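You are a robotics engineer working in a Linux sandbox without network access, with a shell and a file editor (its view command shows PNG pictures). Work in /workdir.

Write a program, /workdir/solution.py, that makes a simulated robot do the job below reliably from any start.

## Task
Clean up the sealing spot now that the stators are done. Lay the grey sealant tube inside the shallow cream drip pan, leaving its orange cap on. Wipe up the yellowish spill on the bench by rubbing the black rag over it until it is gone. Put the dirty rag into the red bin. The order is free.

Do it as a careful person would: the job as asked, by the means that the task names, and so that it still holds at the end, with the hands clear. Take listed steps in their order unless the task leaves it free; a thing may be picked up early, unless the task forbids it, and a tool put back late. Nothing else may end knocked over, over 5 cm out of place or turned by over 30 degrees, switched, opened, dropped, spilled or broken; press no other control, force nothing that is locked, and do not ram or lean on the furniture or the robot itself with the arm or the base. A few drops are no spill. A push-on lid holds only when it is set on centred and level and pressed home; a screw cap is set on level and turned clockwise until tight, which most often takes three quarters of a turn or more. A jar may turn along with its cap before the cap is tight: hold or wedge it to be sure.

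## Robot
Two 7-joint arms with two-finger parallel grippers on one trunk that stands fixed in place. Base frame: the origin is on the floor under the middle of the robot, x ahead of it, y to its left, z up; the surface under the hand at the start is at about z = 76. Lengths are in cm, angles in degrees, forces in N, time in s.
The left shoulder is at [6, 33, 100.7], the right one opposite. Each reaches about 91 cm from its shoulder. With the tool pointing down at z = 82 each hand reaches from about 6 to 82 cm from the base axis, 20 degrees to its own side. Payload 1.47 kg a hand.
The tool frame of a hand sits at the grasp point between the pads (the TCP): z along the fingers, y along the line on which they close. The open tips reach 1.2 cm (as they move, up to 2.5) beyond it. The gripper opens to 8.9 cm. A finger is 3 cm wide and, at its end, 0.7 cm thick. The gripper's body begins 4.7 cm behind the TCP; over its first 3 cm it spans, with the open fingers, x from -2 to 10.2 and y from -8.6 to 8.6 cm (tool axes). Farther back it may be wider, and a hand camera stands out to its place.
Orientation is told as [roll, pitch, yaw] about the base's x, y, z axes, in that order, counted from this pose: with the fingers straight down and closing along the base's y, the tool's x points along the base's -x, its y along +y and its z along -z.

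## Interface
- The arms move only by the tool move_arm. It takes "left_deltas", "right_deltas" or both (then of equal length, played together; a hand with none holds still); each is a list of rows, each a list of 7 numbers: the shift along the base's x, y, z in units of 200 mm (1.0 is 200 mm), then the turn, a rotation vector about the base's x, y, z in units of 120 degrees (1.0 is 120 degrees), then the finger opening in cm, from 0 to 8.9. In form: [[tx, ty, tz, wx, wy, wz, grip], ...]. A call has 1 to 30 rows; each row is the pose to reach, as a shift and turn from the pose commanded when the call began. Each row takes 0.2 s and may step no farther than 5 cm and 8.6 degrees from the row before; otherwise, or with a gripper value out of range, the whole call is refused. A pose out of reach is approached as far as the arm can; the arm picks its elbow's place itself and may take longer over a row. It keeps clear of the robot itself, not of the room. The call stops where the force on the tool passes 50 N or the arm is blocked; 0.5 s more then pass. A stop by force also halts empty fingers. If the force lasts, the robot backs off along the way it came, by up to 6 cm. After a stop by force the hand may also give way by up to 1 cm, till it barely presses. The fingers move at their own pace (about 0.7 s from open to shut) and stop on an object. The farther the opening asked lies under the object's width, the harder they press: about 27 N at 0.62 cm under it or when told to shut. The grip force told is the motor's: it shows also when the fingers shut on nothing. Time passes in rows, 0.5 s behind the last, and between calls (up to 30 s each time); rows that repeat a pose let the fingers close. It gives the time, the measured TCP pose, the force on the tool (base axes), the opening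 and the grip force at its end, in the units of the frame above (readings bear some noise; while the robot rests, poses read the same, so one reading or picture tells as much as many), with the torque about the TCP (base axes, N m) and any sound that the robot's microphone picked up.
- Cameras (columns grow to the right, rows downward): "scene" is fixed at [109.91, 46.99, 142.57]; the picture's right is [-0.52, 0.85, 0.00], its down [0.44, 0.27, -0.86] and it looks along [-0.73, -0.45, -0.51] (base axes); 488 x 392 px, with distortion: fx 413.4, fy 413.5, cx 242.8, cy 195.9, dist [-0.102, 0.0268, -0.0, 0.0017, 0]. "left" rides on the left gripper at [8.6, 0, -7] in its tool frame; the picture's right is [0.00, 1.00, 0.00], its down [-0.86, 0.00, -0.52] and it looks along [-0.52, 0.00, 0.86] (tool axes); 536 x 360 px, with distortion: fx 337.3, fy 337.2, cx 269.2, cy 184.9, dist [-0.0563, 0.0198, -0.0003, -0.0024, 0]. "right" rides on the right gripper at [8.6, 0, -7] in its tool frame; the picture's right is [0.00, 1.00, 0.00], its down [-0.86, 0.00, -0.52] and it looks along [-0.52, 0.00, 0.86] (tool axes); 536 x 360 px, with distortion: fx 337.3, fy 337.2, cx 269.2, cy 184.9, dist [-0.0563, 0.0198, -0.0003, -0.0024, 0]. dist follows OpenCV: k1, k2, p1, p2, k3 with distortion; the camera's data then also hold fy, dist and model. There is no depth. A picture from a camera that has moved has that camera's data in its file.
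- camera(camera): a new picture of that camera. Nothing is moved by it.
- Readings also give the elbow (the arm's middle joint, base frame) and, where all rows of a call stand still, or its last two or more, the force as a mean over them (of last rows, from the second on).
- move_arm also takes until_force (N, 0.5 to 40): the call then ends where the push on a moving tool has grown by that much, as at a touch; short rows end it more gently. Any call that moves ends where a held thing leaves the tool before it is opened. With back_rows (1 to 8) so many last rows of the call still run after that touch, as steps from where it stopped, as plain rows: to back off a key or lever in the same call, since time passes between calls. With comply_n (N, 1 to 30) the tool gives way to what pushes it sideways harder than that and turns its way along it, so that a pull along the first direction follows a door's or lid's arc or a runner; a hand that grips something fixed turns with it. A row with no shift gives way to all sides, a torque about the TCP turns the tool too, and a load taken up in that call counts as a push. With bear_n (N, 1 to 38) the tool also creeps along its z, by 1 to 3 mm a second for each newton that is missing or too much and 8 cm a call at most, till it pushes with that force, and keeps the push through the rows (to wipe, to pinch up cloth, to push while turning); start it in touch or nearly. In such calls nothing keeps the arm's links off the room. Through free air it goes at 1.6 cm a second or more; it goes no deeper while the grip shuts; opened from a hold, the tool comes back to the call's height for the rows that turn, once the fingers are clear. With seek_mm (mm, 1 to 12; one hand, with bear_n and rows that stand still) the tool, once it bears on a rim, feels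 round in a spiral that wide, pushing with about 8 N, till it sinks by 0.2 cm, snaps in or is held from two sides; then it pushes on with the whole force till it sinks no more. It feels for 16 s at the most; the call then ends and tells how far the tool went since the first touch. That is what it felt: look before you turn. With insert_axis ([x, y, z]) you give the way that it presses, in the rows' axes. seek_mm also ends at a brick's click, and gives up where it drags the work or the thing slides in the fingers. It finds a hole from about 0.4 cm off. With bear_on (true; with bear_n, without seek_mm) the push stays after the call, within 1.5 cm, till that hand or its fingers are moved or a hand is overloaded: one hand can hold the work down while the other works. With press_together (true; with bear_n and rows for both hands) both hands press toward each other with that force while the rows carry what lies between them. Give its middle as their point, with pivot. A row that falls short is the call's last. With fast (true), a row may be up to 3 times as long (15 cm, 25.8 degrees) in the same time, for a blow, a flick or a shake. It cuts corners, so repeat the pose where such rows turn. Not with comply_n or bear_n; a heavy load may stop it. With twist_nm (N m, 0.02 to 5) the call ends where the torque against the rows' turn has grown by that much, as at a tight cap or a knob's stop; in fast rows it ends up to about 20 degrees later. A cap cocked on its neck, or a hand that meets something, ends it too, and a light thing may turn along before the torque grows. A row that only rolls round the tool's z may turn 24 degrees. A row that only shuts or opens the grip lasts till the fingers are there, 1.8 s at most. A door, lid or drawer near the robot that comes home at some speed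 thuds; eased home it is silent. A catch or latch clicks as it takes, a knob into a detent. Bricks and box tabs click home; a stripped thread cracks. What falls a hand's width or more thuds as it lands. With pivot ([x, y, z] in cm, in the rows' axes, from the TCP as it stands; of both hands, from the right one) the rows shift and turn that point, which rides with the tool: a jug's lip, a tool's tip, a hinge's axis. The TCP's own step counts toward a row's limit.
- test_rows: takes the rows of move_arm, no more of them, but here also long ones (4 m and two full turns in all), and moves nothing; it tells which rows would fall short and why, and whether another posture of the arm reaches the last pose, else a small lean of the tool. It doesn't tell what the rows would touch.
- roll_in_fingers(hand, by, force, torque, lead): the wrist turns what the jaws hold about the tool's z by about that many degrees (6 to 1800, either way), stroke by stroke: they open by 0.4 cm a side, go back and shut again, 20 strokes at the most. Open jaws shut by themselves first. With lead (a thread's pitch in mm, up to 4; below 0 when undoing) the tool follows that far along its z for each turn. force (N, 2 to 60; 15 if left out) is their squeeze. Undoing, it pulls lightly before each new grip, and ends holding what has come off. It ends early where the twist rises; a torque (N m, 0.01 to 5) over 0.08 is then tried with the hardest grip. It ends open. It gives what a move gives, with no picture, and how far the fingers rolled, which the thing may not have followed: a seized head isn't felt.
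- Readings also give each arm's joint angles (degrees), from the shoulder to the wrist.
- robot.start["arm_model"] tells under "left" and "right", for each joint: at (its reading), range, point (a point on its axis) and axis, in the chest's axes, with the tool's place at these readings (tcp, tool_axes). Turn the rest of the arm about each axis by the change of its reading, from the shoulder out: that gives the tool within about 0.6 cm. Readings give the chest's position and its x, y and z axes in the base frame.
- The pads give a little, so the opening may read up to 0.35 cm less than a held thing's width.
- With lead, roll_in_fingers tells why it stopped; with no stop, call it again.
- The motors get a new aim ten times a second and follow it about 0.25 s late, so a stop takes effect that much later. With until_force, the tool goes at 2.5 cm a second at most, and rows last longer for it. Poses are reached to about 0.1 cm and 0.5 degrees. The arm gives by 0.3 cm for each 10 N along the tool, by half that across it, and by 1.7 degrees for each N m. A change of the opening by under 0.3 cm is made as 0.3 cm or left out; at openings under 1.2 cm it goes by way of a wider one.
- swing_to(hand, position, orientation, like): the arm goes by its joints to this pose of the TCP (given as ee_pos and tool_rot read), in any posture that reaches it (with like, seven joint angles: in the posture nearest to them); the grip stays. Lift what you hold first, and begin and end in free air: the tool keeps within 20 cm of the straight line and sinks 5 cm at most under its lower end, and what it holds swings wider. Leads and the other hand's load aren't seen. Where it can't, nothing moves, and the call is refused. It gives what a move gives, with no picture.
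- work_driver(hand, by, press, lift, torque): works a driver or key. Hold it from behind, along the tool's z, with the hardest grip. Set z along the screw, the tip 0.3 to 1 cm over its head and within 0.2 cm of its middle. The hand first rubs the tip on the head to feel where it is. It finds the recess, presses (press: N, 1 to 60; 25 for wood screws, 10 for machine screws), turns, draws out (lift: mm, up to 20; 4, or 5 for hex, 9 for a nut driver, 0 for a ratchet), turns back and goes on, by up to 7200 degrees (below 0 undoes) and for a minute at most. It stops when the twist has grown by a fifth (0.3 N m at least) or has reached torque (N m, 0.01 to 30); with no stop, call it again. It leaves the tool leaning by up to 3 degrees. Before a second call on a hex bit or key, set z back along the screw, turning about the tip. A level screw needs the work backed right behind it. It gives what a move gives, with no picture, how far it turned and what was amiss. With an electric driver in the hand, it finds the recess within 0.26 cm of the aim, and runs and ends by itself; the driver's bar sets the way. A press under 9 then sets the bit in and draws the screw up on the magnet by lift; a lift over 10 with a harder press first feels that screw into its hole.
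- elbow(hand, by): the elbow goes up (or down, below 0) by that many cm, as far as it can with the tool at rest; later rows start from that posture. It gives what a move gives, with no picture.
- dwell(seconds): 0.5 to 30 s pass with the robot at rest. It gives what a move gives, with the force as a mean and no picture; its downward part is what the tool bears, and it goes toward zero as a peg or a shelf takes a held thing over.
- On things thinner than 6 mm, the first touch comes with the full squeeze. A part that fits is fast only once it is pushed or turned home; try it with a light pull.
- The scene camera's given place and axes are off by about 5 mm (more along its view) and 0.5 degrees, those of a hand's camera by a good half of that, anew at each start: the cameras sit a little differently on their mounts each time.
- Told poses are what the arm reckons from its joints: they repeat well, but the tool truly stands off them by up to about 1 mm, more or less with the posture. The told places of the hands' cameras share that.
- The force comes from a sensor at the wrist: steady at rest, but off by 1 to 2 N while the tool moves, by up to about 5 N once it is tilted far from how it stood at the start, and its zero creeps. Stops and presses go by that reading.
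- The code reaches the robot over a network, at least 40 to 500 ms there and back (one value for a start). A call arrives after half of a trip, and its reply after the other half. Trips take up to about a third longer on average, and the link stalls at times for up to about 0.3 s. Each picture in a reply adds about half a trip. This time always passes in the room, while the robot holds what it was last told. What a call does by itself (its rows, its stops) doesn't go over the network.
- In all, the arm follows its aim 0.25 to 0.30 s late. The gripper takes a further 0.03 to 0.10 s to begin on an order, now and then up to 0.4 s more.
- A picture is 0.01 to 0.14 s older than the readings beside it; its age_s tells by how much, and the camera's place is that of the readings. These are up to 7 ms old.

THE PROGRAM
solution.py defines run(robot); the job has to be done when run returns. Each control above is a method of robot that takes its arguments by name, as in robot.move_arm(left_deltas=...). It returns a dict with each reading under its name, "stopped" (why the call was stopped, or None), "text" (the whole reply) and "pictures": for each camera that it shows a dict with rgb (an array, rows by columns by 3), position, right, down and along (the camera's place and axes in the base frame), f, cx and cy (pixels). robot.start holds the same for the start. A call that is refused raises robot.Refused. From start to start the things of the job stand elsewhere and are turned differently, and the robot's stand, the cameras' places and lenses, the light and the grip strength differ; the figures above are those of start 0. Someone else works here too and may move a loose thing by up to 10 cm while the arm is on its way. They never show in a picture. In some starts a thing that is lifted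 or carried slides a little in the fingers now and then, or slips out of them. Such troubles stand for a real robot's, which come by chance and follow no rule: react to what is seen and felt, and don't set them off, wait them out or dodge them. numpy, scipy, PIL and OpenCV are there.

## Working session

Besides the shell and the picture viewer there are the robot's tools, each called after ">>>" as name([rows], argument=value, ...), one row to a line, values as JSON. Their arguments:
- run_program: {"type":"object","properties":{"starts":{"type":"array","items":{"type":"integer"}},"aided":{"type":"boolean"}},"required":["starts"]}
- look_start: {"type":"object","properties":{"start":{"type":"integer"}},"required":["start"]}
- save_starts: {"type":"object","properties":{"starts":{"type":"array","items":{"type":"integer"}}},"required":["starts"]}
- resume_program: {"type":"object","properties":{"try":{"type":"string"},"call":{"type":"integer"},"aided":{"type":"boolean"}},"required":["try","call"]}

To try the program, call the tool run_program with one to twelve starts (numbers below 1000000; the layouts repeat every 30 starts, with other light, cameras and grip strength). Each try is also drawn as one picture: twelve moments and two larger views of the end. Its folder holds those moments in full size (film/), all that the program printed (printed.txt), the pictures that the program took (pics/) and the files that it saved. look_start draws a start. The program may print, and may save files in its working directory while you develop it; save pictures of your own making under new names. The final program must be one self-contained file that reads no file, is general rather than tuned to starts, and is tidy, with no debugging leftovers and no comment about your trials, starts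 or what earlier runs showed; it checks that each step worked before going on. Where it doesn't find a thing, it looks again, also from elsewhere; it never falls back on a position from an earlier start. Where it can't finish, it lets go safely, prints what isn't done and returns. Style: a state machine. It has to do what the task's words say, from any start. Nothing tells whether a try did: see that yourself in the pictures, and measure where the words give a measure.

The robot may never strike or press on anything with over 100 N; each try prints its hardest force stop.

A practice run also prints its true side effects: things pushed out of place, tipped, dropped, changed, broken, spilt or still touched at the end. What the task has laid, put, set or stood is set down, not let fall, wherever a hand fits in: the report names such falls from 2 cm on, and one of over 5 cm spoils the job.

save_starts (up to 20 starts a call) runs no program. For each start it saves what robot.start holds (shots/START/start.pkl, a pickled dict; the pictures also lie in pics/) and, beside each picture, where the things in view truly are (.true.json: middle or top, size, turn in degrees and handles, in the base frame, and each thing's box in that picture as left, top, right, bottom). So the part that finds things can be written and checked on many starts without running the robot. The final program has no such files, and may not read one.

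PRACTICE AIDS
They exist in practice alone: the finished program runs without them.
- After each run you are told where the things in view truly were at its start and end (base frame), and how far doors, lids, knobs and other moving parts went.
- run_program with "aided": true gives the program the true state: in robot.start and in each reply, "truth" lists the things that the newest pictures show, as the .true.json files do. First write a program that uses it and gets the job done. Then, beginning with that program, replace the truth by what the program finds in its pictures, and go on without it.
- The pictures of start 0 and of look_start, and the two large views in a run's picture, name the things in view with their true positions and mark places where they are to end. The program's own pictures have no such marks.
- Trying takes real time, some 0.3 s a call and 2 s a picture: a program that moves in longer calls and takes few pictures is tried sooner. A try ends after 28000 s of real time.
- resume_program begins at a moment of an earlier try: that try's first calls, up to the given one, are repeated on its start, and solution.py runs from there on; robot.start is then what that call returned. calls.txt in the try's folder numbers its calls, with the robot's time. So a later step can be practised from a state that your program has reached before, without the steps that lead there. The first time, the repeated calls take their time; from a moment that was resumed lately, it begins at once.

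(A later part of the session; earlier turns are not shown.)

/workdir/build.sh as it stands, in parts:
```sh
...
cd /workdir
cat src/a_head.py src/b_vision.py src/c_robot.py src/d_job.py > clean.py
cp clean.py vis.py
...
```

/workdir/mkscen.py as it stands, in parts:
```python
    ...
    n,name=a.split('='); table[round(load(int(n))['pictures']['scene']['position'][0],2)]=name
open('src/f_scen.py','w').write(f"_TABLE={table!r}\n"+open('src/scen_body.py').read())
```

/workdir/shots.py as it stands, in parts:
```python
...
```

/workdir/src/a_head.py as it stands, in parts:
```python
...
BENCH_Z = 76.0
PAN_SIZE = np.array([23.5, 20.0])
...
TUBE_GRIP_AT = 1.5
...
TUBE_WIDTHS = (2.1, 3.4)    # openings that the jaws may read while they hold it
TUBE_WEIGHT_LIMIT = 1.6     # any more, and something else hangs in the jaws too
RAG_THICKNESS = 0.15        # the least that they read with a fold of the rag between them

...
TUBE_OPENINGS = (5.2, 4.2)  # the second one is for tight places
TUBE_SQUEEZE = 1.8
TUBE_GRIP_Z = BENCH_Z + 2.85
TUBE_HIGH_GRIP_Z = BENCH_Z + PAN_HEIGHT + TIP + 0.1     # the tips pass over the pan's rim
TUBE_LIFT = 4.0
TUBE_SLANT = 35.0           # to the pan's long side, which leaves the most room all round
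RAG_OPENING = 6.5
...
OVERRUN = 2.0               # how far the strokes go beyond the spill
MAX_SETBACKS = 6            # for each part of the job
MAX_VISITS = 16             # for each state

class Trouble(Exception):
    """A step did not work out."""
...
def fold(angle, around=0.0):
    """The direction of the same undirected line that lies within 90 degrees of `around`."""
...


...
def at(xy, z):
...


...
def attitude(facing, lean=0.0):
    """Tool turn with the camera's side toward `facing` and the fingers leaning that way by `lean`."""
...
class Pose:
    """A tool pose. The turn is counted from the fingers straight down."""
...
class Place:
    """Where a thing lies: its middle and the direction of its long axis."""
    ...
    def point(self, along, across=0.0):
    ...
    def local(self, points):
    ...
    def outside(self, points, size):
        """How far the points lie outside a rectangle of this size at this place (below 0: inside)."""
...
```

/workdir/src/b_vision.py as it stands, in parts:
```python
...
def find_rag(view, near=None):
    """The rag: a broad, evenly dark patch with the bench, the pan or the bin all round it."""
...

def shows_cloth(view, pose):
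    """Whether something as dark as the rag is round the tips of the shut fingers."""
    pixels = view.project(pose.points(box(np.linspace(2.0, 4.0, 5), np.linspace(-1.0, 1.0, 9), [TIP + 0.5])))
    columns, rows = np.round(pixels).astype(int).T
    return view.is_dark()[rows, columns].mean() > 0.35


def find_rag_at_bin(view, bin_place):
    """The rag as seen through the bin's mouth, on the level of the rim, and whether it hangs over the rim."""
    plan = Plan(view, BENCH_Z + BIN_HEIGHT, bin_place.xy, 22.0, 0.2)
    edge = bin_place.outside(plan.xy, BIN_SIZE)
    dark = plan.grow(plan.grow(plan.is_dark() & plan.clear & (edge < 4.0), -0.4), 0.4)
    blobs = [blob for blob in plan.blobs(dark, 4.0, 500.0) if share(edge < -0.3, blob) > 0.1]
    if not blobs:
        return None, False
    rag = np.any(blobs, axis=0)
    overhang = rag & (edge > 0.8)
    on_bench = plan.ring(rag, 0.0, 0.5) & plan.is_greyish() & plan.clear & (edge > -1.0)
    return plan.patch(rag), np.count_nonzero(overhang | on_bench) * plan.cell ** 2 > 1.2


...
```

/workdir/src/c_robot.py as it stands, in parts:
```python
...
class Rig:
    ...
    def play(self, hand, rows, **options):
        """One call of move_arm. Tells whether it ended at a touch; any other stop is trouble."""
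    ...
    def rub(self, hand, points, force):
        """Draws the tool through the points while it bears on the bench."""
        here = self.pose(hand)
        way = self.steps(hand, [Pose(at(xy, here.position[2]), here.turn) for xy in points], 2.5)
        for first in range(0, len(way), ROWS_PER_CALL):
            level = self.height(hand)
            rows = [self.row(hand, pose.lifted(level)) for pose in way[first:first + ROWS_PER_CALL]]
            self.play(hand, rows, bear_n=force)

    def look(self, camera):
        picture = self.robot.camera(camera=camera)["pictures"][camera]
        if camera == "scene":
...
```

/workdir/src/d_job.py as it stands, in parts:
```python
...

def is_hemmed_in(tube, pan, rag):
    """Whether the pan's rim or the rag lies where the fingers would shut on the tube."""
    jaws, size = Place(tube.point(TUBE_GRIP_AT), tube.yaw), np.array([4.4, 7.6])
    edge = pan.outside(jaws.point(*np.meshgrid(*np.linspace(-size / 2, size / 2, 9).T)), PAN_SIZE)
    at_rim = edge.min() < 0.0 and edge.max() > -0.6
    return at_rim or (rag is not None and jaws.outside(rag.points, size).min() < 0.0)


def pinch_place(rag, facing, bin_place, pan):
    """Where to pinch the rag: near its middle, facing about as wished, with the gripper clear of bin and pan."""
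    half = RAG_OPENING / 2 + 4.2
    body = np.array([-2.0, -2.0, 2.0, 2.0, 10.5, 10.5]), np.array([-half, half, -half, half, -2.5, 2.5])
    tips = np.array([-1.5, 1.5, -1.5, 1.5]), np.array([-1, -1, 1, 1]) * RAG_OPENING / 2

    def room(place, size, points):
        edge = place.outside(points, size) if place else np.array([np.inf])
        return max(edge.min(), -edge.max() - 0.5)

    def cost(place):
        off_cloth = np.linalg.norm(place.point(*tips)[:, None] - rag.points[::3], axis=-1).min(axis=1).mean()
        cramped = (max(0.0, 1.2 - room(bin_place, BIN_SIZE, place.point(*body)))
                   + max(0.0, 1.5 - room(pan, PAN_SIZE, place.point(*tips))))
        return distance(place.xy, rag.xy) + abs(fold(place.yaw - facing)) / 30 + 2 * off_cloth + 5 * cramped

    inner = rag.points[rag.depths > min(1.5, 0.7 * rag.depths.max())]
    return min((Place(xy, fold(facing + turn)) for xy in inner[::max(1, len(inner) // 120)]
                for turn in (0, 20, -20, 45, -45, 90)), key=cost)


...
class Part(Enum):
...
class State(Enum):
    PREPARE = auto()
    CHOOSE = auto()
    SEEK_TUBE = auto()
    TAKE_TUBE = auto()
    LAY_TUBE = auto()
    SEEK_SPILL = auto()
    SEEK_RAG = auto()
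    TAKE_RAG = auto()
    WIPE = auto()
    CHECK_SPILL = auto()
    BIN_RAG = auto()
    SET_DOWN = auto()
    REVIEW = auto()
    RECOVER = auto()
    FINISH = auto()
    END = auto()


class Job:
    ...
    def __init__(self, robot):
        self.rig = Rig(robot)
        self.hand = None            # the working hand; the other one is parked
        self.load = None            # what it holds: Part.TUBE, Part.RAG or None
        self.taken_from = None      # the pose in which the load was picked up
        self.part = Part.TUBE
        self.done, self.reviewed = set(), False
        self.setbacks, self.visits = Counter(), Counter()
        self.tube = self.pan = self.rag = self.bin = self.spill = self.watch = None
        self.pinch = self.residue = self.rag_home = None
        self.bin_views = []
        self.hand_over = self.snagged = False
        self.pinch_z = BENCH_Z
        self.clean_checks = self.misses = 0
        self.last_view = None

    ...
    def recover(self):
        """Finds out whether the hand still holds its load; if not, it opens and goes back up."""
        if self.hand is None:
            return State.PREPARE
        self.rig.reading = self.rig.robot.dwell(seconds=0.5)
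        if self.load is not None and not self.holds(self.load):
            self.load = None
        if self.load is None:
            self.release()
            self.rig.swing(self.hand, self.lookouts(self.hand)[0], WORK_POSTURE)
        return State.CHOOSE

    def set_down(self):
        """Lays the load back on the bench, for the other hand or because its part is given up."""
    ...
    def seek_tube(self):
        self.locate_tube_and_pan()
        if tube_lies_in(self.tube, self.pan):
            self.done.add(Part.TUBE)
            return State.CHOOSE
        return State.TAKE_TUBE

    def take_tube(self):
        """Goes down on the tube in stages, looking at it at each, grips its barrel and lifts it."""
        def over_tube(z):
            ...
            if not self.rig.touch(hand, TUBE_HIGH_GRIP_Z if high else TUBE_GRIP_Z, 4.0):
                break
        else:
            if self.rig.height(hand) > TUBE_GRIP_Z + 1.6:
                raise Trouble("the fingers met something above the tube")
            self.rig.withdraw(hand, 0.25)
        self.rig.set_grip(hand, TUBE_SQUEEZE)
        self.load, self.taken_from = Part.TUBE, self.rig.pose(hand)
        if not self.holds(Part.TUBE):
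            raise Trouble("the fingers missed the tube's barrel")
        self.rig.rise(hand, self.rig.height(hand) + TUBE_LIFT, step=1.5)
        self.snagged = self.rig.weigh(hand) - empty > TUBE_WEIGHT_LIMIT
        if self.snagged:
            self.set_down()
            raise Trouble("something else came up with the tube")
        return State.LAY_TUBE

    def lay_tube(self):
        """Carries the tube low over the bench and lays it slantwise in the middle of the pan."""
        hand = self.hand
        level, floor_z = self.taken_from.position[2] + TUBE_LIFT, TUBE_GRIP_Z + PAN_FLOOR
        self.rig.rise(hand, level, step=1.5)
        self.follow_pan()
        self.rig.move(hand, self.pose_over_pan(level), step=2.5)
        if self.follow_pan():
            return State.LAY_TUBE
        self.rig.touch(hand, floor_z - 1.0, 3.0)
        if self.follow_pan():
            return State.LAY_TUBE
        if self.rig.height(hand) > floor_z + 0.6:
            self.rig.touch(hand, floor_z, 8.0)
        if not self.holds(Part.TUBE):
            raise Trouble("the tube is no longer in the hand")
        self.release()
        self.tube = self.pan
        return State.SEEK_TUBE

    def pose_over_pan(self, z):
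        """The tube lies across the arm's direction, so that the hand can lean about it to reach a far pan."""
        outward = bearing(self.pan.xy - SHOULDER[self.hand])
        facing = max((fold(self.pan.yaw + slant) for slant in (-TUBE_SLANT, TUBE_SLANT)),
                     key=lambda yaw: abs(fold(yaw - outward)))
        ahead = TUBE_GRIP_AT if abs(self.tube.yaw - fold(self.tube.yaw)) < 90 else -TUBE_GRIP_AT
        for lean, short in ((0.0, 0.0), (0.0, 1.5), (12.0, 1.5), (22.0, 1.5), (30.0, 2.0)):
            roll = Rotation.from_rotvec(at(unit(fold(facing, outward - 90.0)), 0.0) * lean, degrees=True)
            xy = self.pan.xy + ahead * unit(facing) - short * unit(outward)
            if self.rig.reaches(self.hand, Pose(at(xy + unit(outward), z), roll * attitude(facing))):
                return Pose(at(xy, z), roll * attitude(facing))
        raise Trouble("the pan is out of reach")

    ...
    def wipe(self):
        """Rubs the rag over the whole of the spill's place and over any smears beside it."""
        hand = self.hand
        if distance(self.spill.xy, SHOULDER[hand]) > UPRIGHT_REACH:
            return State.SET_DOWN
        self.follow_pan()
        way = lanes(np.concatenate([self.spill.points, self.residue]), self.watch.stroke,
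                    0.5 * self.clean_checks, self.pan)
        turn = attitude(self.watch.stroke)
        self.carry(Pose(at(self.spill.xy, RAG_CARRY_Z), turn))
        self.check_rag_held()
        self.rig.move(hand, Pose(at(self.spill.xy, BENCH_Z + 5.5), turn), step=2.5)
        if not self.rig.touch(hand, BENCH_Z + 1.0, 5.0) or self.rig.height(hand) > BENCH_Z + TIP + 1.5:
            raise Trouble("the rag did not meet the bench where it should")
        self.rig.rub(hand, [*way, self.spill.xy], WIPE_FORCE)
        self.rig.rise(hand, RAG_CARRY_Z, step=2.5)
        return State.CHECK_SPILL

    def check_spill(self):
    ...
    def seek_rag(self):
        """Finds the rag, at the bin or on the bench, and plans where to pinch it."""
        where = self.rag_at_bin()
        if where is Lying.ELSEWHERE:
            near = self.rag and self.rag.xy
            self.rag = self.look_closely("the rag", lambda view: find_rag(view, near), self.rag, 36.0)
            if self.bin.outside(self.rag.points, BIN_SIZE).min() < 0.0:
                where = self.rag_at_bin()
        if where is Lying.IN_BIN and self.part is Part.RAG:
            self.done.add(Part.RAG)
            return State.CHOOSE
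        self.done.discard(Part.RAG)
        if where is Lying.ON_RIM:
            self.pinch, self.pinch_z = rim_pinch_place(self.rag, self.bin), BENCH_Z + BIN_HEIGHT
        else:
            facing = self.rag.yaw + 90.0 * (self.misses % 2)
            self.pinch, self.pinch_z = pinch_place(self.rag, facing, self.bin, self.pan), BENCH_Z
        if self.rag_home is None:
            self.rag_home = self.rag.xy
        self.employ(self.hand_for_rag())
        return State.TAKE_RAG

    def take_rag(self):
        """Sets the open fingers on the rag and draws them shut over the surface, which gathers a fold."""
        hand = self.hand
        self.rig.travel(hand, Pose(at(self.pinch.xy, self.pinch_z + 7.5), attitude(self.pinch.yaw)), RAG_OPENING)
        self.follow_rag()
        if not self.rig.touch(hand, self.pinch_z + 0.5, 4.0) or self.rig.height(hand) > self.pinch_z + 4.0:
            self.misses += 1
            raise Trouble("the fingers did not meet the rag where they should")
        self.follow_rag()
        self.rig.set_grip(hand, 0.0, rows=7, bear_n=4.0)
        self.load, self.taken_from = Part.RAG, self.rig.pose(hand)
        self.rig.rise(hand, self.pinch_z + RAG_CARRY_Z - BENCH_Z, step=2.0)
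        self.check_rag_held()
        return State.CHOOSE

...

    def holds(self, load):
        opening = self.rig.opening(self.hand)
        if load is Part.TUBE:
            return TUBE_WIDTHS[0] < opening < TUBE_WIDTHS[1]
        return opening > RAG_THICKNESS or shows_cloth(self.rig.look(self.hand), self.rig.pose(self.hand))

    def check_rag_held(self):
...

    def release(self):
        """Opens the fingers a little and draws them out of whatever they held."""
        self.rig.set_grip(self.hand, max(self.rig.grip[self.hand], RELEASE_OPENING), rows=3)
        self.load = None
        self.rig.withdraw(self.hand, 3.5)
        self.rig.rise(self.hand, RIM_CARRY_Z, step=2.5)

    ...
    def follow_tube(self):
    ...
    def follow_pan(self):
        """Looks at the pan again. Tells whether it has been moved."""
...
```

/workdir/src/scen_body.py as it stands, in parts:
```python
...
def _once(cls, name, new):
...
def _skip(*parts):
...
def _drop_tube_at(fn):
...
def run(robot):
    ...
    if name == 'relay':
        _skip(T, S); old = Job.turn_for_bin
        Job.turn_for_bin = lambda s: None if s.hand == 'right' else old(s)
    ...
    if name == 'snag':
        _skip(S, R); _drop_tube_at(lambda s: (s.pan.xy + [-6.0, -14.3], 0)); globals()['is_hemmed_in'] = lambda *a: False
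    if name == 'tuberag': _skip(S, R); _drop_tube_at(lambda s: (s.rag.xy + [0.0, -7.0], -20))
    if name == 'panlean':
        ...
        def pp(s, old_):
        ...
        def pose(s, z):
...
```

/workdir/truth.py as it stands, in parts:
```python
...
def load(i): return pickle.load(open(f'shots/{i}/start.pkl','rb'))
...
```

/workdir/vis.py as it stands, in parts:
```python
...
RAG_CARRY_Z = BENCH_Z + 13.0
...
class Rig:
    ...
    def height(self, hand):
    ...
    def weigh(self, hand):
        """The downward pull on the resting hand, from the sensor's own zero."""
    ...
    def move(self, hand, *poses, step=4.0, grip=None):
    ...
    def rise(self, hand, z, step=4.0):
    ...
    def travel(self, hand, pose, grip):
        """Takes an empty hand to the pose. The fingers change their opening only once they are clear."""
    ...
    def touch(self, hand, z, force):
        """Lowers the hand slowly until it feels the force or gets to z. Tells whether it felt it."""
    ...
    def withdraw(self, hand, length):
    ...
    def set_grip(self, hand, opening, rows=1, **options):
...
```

```bash
cd /workdir; grep -v "test_rows\|swing" runs/013_start35/log.txt | awk '/^(WIPE|TAKE_RAG)/{p=1} /^(RECOVER|SEEK|LAY|CHECK|BIN)/{p=0} p' | sed -e 's/ j \[.*\] \(TOUCH\)\?/ \1/' -e 's/tube (.*rag (/rag (/' -e 's/move_arm r//' | cut -c1-150 | grep -v "^ *[0-9]*  [0-9]*  t" | head -60; python3 shots.py runs/013_start35 seek_rag,take_rag,check_spill,wipe right 55
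```

```text
TAKE_RAG rag (44.3,6.5,34) bin (42.2,28.4,99) spill (54.8,-24.1,-73) pinch (44.5,6.6,34) res 483 clean 0
    42  15 {'until_force': 4.0} t 51.3 [44.5, 6.6, 78.2] [0, 0, -146] F [0.3, -0.3, 1.6] w 6.48 0.4 TOUCH 
    44  7 {'bear_n': 4.0} t 55.1 [44.5, 6.7, 78.6] [0, 0, -146] F [0.0, 0.3, 3.3] w 0.32 20.4  
WIPE rag (44.3,6.5,34) bin (42.2,28.4,99) spill (54.8,-24.1,-73) pinch (44.5,6.6,34) res 483 clean 0
    49  9 {'until_force': 5.0} t 65.9 [54.9, -24.1, 78.7] [0, 0, -180] F [0.1, -0.2, 1.0] w 0.32 19.7 TOUCH 
    50  8 {'bear_n': 10.0} t 68.2 [59.1, -26.4, 78.6] [0, 0, 180] F [-1.3, -3.1, 8.9] w 0.32 19.3  
  TROUBLE Trouble('injected slip')
WIPE rag (44.3,6.5,34) bin (42.2,28.4,99) spill (54.8,-24.1,-73) pinch (44.5,6.6,34) res 483 clean 0
    60  9 {'until_force': 5.0} t 79.7 [54.9, -24.1, 78.6] [0, 0, -180] F [-0.5, 0.0, 2.4] w 0.0 20.6 TOUCH 
    61  30 {'bear_n': 10.0} t 86.5 [55.0, -22.3, 78.6] [0, 1, -180] F [3.2, -0.2, 8.0] w 0.0 20.6  
    62  30 {'bear_n': 10.0} t 93.2 [54.8, -25.2, 78.6] [0, 0, -180] F [3.3, -0.3, 8.0] w 0.0 20.8  
    63  15 {'bear_n': 10.0} t 96.9 [54.5, -24.3, 78.6] [0, -1, 180] F [-3.7, -2.1, 12.0] w 0.0 20.5  
WIPE rag (44.3,6.5,34) bin (42.2,28.4,99) spill (54.8,-24.1,-73) pinch (44.5,6.6,34) res 160 clean 0
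    71  10 {'until_force': 5.0} t 108.7 [54.8, -24.0, 78.7] [0, 0, -180] F [-0.2, 0.1, 1.2] w 0.0 21.0 TOUCH 
    72  30 {'bear_n': 10.0} t 115.4 [55.0, -22.3, 78.6] [0, 1, 180] F [3.4, 0.1, 8.6] w 0.0 20.6  
    73  30 {'bear_n': 10.0} t 122.1 [54.8, -25.2, 78.6] [0, 0, 180] F [3.1, 0.1, 8.0] w 0.0 20.6  
    74  15 {'bear_n': 10.0} t 125.8 [54.5, -24.2, 78.6] [0, -1, 180] F [-3.0, -2.1, 10.1] w 0.0 21.3  
WIPE rag (44.3,6.5,34) bin (42.2,28.4,99) spill (54.8,-24.1,-73) pinch (44.5,6.6,34) res 109 clean 0
    82  9 {'until_force': 5.0} t 137.7 [54.8, -24.1, 78.6] [0, 0, -180] F [-0.1, 0.1, 0.7] w 0.0 21.2 TOUCH 
    83  30 {'bear_n': 10.0} t 144.5 [55.1, -22.4, 78.6] [0, 1, 180] F [3.0, 0.4, 7.9] w 0.0 20.6  
    84  30 {'bear_n': 10.0} t 151.2 [54.7, -25.2, 78.6] [0, 0, -180] F [3.0, -0.2, 8.3] w 0.0 21.3  
    85  15 {'bear_n': 10.0} t 155.0 [54.5, -24.1, 78.5] [0, -1, -180] F [-3.2, -1.7, 9.9] w 0.0 21.3  
WIPE rag (44.3,6.5,34) bin (42.2,28.4,99) spill (54.8,-24.1,-73) pinch (44.5,6.6,34) res 76 clean 0
    93  9 {'until_force': 5.0} t 166.7 [55.0, -24.1, 78.6] [0, 0, -180] F [-0.4, 0.1, 1.7] w 0.0 20.4 TOUCH 
    94  30 {'bear_n': 10.0} t 173.5 [54.9, -22.4, 78.6] [0, 1, 180] F [2.8, -0.1, 8.0] w 0.0 21.0  
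    95  30 {'bear_n': 10.0} t 180.2 [54.5, -25.1, 78.6] [0, 0, -180] F [2.7, 0.0, 7.5] w 0.0 20.6  
    96  15 {'bear_n': 10.0} t 183.9 [54.5, -24.2, 78.6] [0, -1, 180] F [-3.3, -1.7, 10.8] w 0.0 20.8  
WIPE rag (44.3,6.5,34) bin (42.2,28.4,99) spill (54.8,-24.1,-73) pinch (44.5,6.6,34) res 71 clean 0
    104  9 {'until_force': 5.0} t 197.7 [54.9, -24.1, 78.6] [0, 0, -180] F [0.0, 0.0, 1.5] w 0.0 21.2 TOUCH 
    105  30 {'bear_n': 10.0} t 204.4 [54.9, -22.4, 78.6] [0, 1, -180] F [3.0, 0.1, 8.1] w 0.0 20.9  
    106  30 {'bear_n': 10.0} t 211.2 [54.6, -25.3, 78.5] [0, 0, -180] F [2.9, 0.3, 8.3] w 0.0 21.2  
    107  15 {'bear_n': 10.0} t 214.8 [54.5, -24.1, 78.5] [0, -1, -180] F [-3.3, -1.7, 9.9] w 0.0 21.2  
WIPE rag (44.3,6.5,34) bin (42.2,28.4,99) spill (54.8,-24.1,-73) pinch (44.5,6.6,34) res 47 clean 0
    115  10 {'until_force': 5.0} t 226.6 [54.8, -24.0, 78.5] [0, 0, 180] F [0.1, 0.4, 0.8] w 0.0 21.6 TOUCH 
    116  30 {'bear_n': 10.0} t 233.3 [55.0, -22.4, 78.5] [0, 1, 180] F [2.8, 0.1, 8.5] w 0.0 21.0  
    117  30 {'bear_n': 10.0} t 240.0 [54.7, -25.1, 78.5] [0, 0, 180] F [2.9, 0.3, 8.0] w 0.0 21.4  
    118  15 {'bear_n': 10.0} t 243.7 [54.5, -24.3, 78.5] [0, 0, 180] F [-3.4, -2.0, 9.6] w 0.0 21.1  
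WIPE rag (44.3,6.5,34) bin (42.2,28.4,99) spill (54.8,-24.1,-73) pinch (44.5,6.6,34) res 22 clean 0
    126  9 {'until_force': 5.0} t 255.5 [54.9, -24.0, 78.4] [0, 0, -180] F [-0.2, 0.1, 0.9] w 0.0 21.2 TOUCH 
    127  30 {'bear_n': 10.0} t 261.4 [54.1, -23.3, 78.4] [0, 0, 180] F [-0.6, 0.6, 3.4] w 0.0 20.7 TOUCH ['stops so far: 1, the hardest at 50 N', 'sto
  TROUBLE Trouble('stopped in row 27 (right hand): the force on the tool passed its limit at 50 N (the readings are from after the stop); the commande
TAKE_RAG rag (47.4,-29.7,-86) bin (42.2,28.4,99) spill (54.8,-24.1,-73) pinch (47.8,-29.5,-86) res 22 clean 0
    148  14 {'until_force': 4.0} t 288.5 [47.8, -29.4, 78.2] [0, 0, 94] F [-0.6, 0.2, 2.1] w 6.48 0.4 TOUCH ['stops so far: 1, the hardest at 50 N']
    150  7 {'bear_n': 4.0} t 292.5 [48.0, -29.4, 78.8] [0, 0, 94] F [1.1, 0.8, 4.3] w 0.49 24.5  ['stops so far: 1, the hardest at 50 N']
WIPE rag (47.4,-29.7,-86) bin (42.2,28.4,99) spill (54.8,-24.1,-73) pinch (47.8,-29.5,-86) res 22 clean 0
    155  9 {'until_force': 5.0} t 301.6 [54.8, -24.1, 78.8] [0, 0, -180] F [0.1, 0.4, 1.6] w 0.43 23.2 TOUCH ['stops so far: 1, the hardest at 50 N']
    156  30 {'bear_n': 10.0} t 308.4 [55.0, -22.4, 78.7] [0, 1, 180] F [2.4, 0.5, 8.0] w 0.43 23.7  ['stops so far: 1, the hardest at 50 N']
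    157  30 {'bear_n': 10.0} t 315.0 [54.8, -25.2, 78.7] [0, 0, -180] F [2.4, 0.0, 8.6] w 0.43 23.4  ['stops so far: 1, the hardest at 50 N']
    158  15 {'bear_n': 10.0} t 318.8 [54.5, -24.2, 78.7] [0, 0, -180] F [-3.0, -1.2, 10.7] w 0.43 23.0  ['stops so far: 1, the hardest at 50 N']
WIPE rag (47.4,-29.7,-86) bin (42.2,28.4,99) spill (54.8,-24.1,-73) pinch (47.8,-29.5,-86) res 0 clean 1
    165  9 {'until_force': 5.0} t 331.7 [54.9, -24.1, 78.8] [0, 0, -180] F [0.2, 0.2, 1.7] w 0.43 23.4 TOUCH ['stops so far: 1, the hardest at 50 N']
    166  30 {'bear_n': 10.0} t 338.4 [55.0, -22.8, 78.7] [0, 1, -180] F [2.6, 0.4, 8.2] w 0.43 23.4  ['stops so far: 1, the hardest at 50 N']
    167  30 {'bear_n': 10.0} t 345.1 [54.7, -23.8, 78.7] [0, 0, -180] F [2.7, 0.4, 8.5] w 0.43 23.4  ['stops so far: 1, the hardest at 50 N']
    168  25 {'bear_n': 10.0} t 350.8 [54.5, -24.2, 78.7] [0, -1, -180] F [-2.5, -1.5, 9.9] w 0.43 23.4  ['stops so far: 1, the hardest at 50 N']
```

View /workdir/view/s.png

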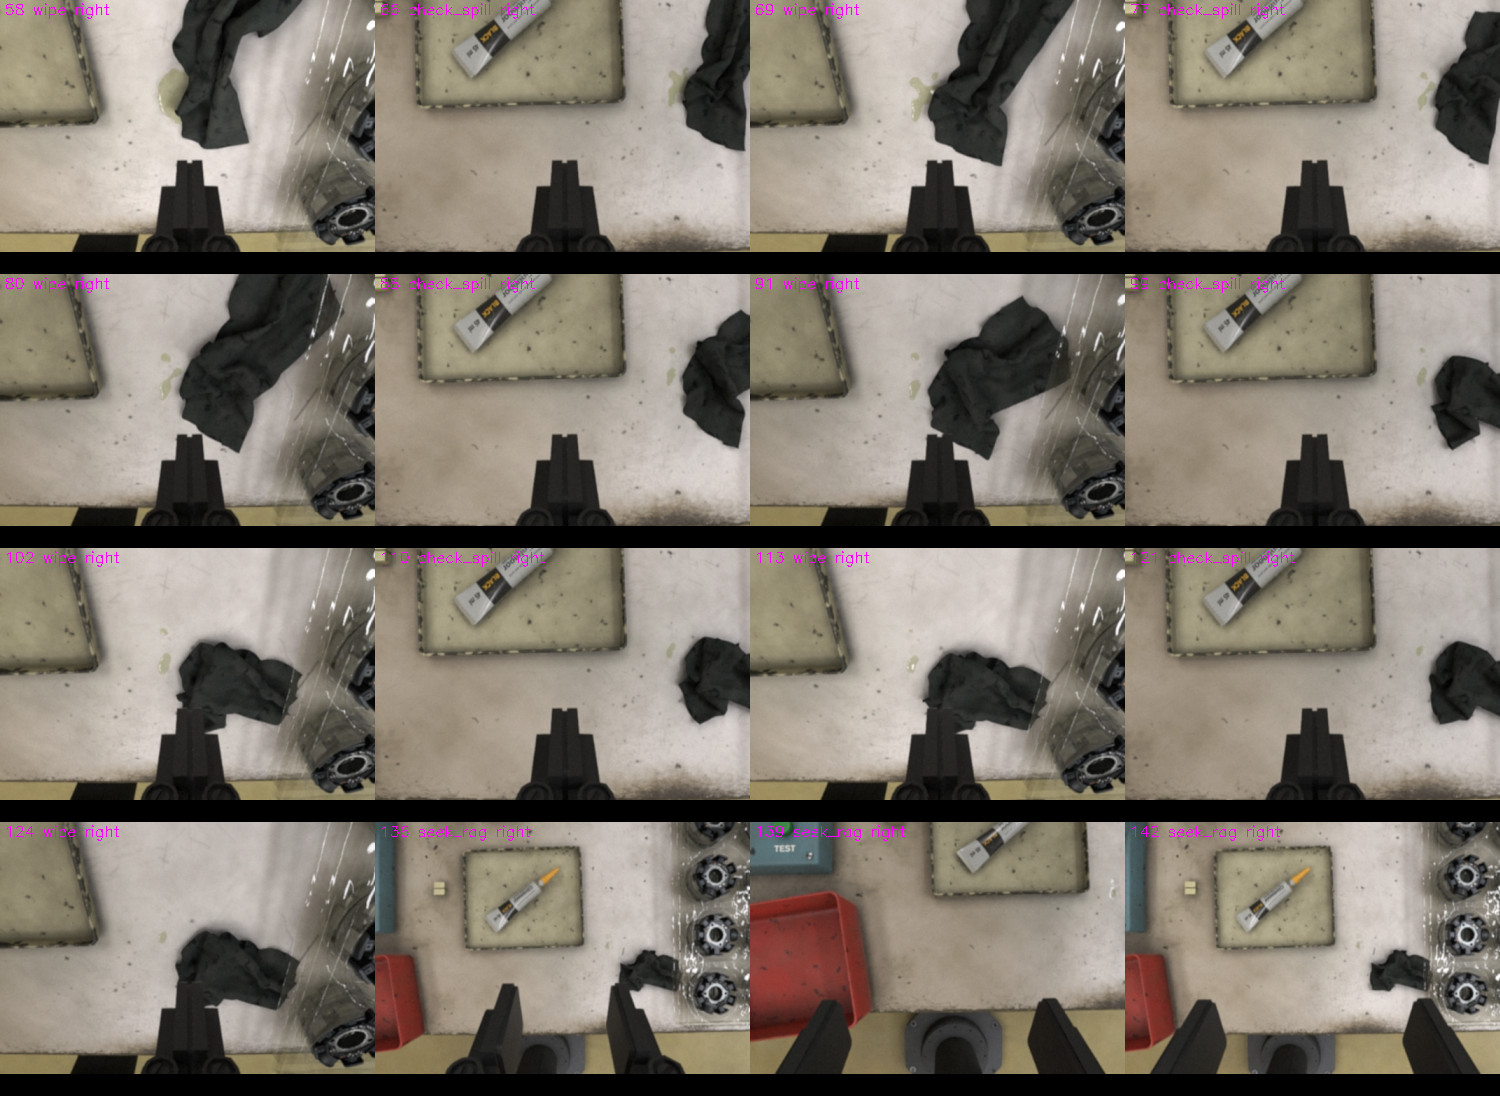

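```bash
cd /workdir; python3 - <<'EOF'
def sub(path, old, new):
    s=open(path).read(); assert s.count(old)==1,(path,old,s.count(old)); open(path,'w').write(s.replace(old,new))
def cut(path, a, b, new=''):
    s=open(path).read(); i=s.index(a); j=s.index(b,i); open(path,'w').write(s[:i]+new+s[j:])
cut('src/b_vision.py','def shows_cloth','def find_rag_at_bin')
sub('src/a_head.py','RAG_THICKNESS = 0.15        # the least that they read with a fold of the rag between them','RAG_THICKNESS = 0.1         # the least opening with a fold of the rag between them')
sub('src/a_head.py','TUBE_LIFT = 4.0\n','TUBE_ROOM = np.array([4.4, 7.6])    # what the fingers need, along the tube and across it\nTUBE_LIFT = 4.0\n')
sub('src/a_head.py','MAX_SETBACKS = 6 ','MAX_SETBACKS = 8 ')
sub('src/a_head.py','MAX_VISITS = 16 ','MAX_VISITS = 20 ')
cut('src/d_job.py','def is_hemmed_in','def pinch_place','''def rim_of(pan):
    along, across = np.meshgrid(*np.linspace(-PAN_SIZE / 2, PAN_SIZE / 2, 61).T)
    points = pan.point(along.ravel(), across.ravel())
    return points[pan.outside(points, PAN_SIZE) > -0.5]


def in_fingers_way(tube, points):
    """How far to the tube's left those of the points lie that the fingers would meet as they take it."""
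    jaws = Place(tube.point(TUBE_GRIP_AT), tube.yaw)
    return jaws.local(points[jaws.outside(points, TUBE_ROOM) < 0])[:, 1]


''')
sub('src/d_job.py','''    TAKE_TUBE = auto()
''','''    APPROACH_TUBE = auto()
    FREE_TUBE = auto()
    TAKE_TUBE = auto()
''')
cut('src/d_job.py','''        return State.TAKE_TUBE

    def take_tube''','''    def lay_tube''','''        return State.APPROACH_TUBE

    def approach_tube(self):
        """Comes down over the tube in stages, looking at it at each, and checks that the fingers have room."""
        self.rig.travel(self.hand, self.over_tube(BENCH_Z + 12.0), TUBE_OPENINGS[0])
        self.follow_tube()
        self.rig.move(self.hand, self.over_tube(BENCH_Z + 6.5))
        self.follow_pan()
        self.tare = self.rig.weigh(self.hand)
        self.follow_tube()
        rag = find_rag(self.last_view)
        beside = in_fingers_way(self.tube, rim_of(self.pan))
        self.on_rim = bool(np.any(np.abs(beside) < 1.0))
        if rag and not len(beside):
            beside = in_fingers_way(self.tube, rag.points)
        if len(beside) and not self.on_rim and beside.min() * beside.max() > 0:
            self.sidestep = -np.sign(beside[0]) * (TUBE_ROOM[1] / 2 + 1.2 - np.abs(beside).min())
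            return State.FREE_TUBE
        return State.TAKE_TUBE

    def free_tube(self):
        """Slides the tube, loosely between the fingertips, away from the rim or the rag that lies against it."""
        self.straddle_tube(TUBE_HIGH_GRIP_Z)
        self.rig.set_grip(self.hand, TUBE_WIDTHS[1])
        self.tube = Place(self.tube.point(0.0, self.sidestep), self.tube.yaw)
        self.rig.move(self.hand, self.over_tube(self.rig.height(self.hand)), step=0.7)
        self.release()
        return State.SEEK_TUBE

    def take_tube(self):
        """Grips the barrel, lifts it and weighs what came up."""
        hand = self.hand
        self.straddle_tube(TUBE_HIGH_GRIP_Z if self.on_rim else TUBE_GRIP_Z)
        self.rig.set_grip(hand, TUBE_SQUEEZE)
        self.load, self.taken_from = Part.TUBE, self.rig.pose(hand)
        self.check_held()
        self.rig.rise(hand, self.rig.height(hand) + TUBE_LIFT, step=1.5)
        if self.rig.weigh(hand) - self.tare > TUBE_WEIGHT_LIMIT:
            self.set_down()
            raise Trouble("something else came up with the tube")
        return State.LAY_TUBE

''')
sub('src/d_job.py','''        if not self.holds(Part.TUBE):
            raise Trouble("the tube is no longer in the hand")
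''','''        self.check_held()
''')
sub('src/d_job.py','''    def pose_over_pan(self, z):''','''    def over_tube(self, z):
        return Pose(at(self.tube.point(TUBE_GRIP_AT), z), attitude(fold(self.tube.yaw)))

    def straddle_tube(self, z):
        """Lowers the fingers on either side of the barrel, to z or to just above what they meet."""
        for opening in TUBE_OPENINGS:
            self.rig.move(self.hand, self.over_tube(BENCH_Z + 6.0), grip=opening)
            if not self.rig.touch(self.hand, z, 4.0):
                return
        if self.rig.height(self.hand) > z + 1.6:
            raise Trouble("the fingers met something above the tube")
        self.rig.withdraw(self.hand, 0.25)

    def pose_over_pan(self, z):''')
cut('src/d_job.py','    def holds(self, load):','    def release(self):','''    def holds_load(self):
        least, most = TUBE_WIDTHS if self.load is Part.TUBE else (RAG_THICKNESS, RAG_OPENING / 2)
        return least < self.rig.opening(self.hand) < most

    def check_held(self):
        if not self.holds_load():
            raise Trouble(f"the {self.load.name.lower()} is not in the hand")

''')
s=open('src/d_job.py').read()
s=s.replace('self.check_rag_held()','self.check_held()').replace('not self.holds(self.load)','not self.holds_load()')
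open('src/d_job.py','w').write(s)
sub('src/d_job.py','''        self.load, self.taken_from = Part.RAG, self.rig.pose(hand)
''','''        self.load, self.taken_from = Part.RAG, self.rig.pose(hand)
        self.check_held()
''')
sub('src/d_job.py','''            self.misses += 1
''','')
sub('src/d_job.py','''90.0 * (self.misses % 2)''','''90.0 * (self.visits[State.TAKE_RAG] % 3 == 2)''')
sub('src/d_job.py','''        self.hand_over = self.snagged = False
        self.pinch_z = BENCH_Z
        self.clean_checks = self.misses = 0
''','''        self.hand_over = self.on_rim = False
        self.tare = self.sidestep = 0.0
        self.pinch_z = BENCH_Z
        self.clean_checks = 0
''')
sub('src/scen_body.py',"globals()['is_hemmed_in'] = lambda *a: False","_once(Job, 'free_tube', lambda s, old: State.TAKE_TUBE)")
sub('src/scen_body.py',"    if name == 'tuberag':","""    if name == 'tubeinside': _skip(S, R); _drop_tube_at(lambda s: (s.pan.xy + [-5.0, -9.0], 0))
    if name == 'tubefront': _skip(S, R); _drop_tube_at(lambda s: (s.pan.xy + [-12.2, -9.0], -80))
    if name == 'tubeearly': _skip(S, R); _drop_tube_at(lambda s: (s.pan.xy + [-13.5, -7.5], -12))
    if name == 'tuberag':""")
EOF
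grep -n "misses\|snagged\|holds" src/d_job.py; sed -n '/def bin_rag/,/return State.SEEK_RAG/p' src/d_job.py | head -5; python3 mkscen.py 25=tubebeside 31=tuberag 35=ragwipe 37=snag 38=tubeinside 39=tubefront 40=tubeearly; ./build.sh dev src/f_scen.py
```

```text
112:        self.load = None            # what it holds: Part.TUBE, Part.RAG or None
184:        """Finds out whether the hand still holds its load; if not, it opens and goes back up."""
188:        if self.load is not None and not self.holds_load():
444:    def holds_load(self):
449:        if not self.holds_load():
    def bin_rag(self):
        """Lowers the rag into the middle of the bin, looking at the bin on the way, and lets go on its floor."""
        hand = self.hand
        self.follow_bin()
        turn = self.turn_for_bin()
1278 clean.py
```

```bash
cd /workdir; python3 - <<'EOF'
def sub(path, old, new):
    s=open(path).read(); assert s.count(old)==1,(path,old,s.count(old)); open(path,'w').write(s.replace(old,new))
sub('src/c_robot.py','''        """Draws the tool through the points while it bears on the bench."""''','''        """Draws the pinched rag through the points while it bears on the bench."""''')
sub('src/c_robot.py','''            self.play(hand, rows, bear_n=force)
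''','''            self.play(hand, rows, bear_n=force)
            if self.opening(hand) < RAG_THICKNESS:
                raise Trouble("the rag came out of the fingers")
''')
sub('src/d_job.py','''        self.rig.rise(hand, RAG_CARRY_Z, step=2.5)
        return State.CHECK_SPILL''','''        self.rig.rise(hand, RAG_CARRY_Z, step=2.5)
        self.check_held()
        return State.CHECK_SPILL''')
EOF
./build.sh dev src/f_scen.py
```

```text
1281 clean.py
```

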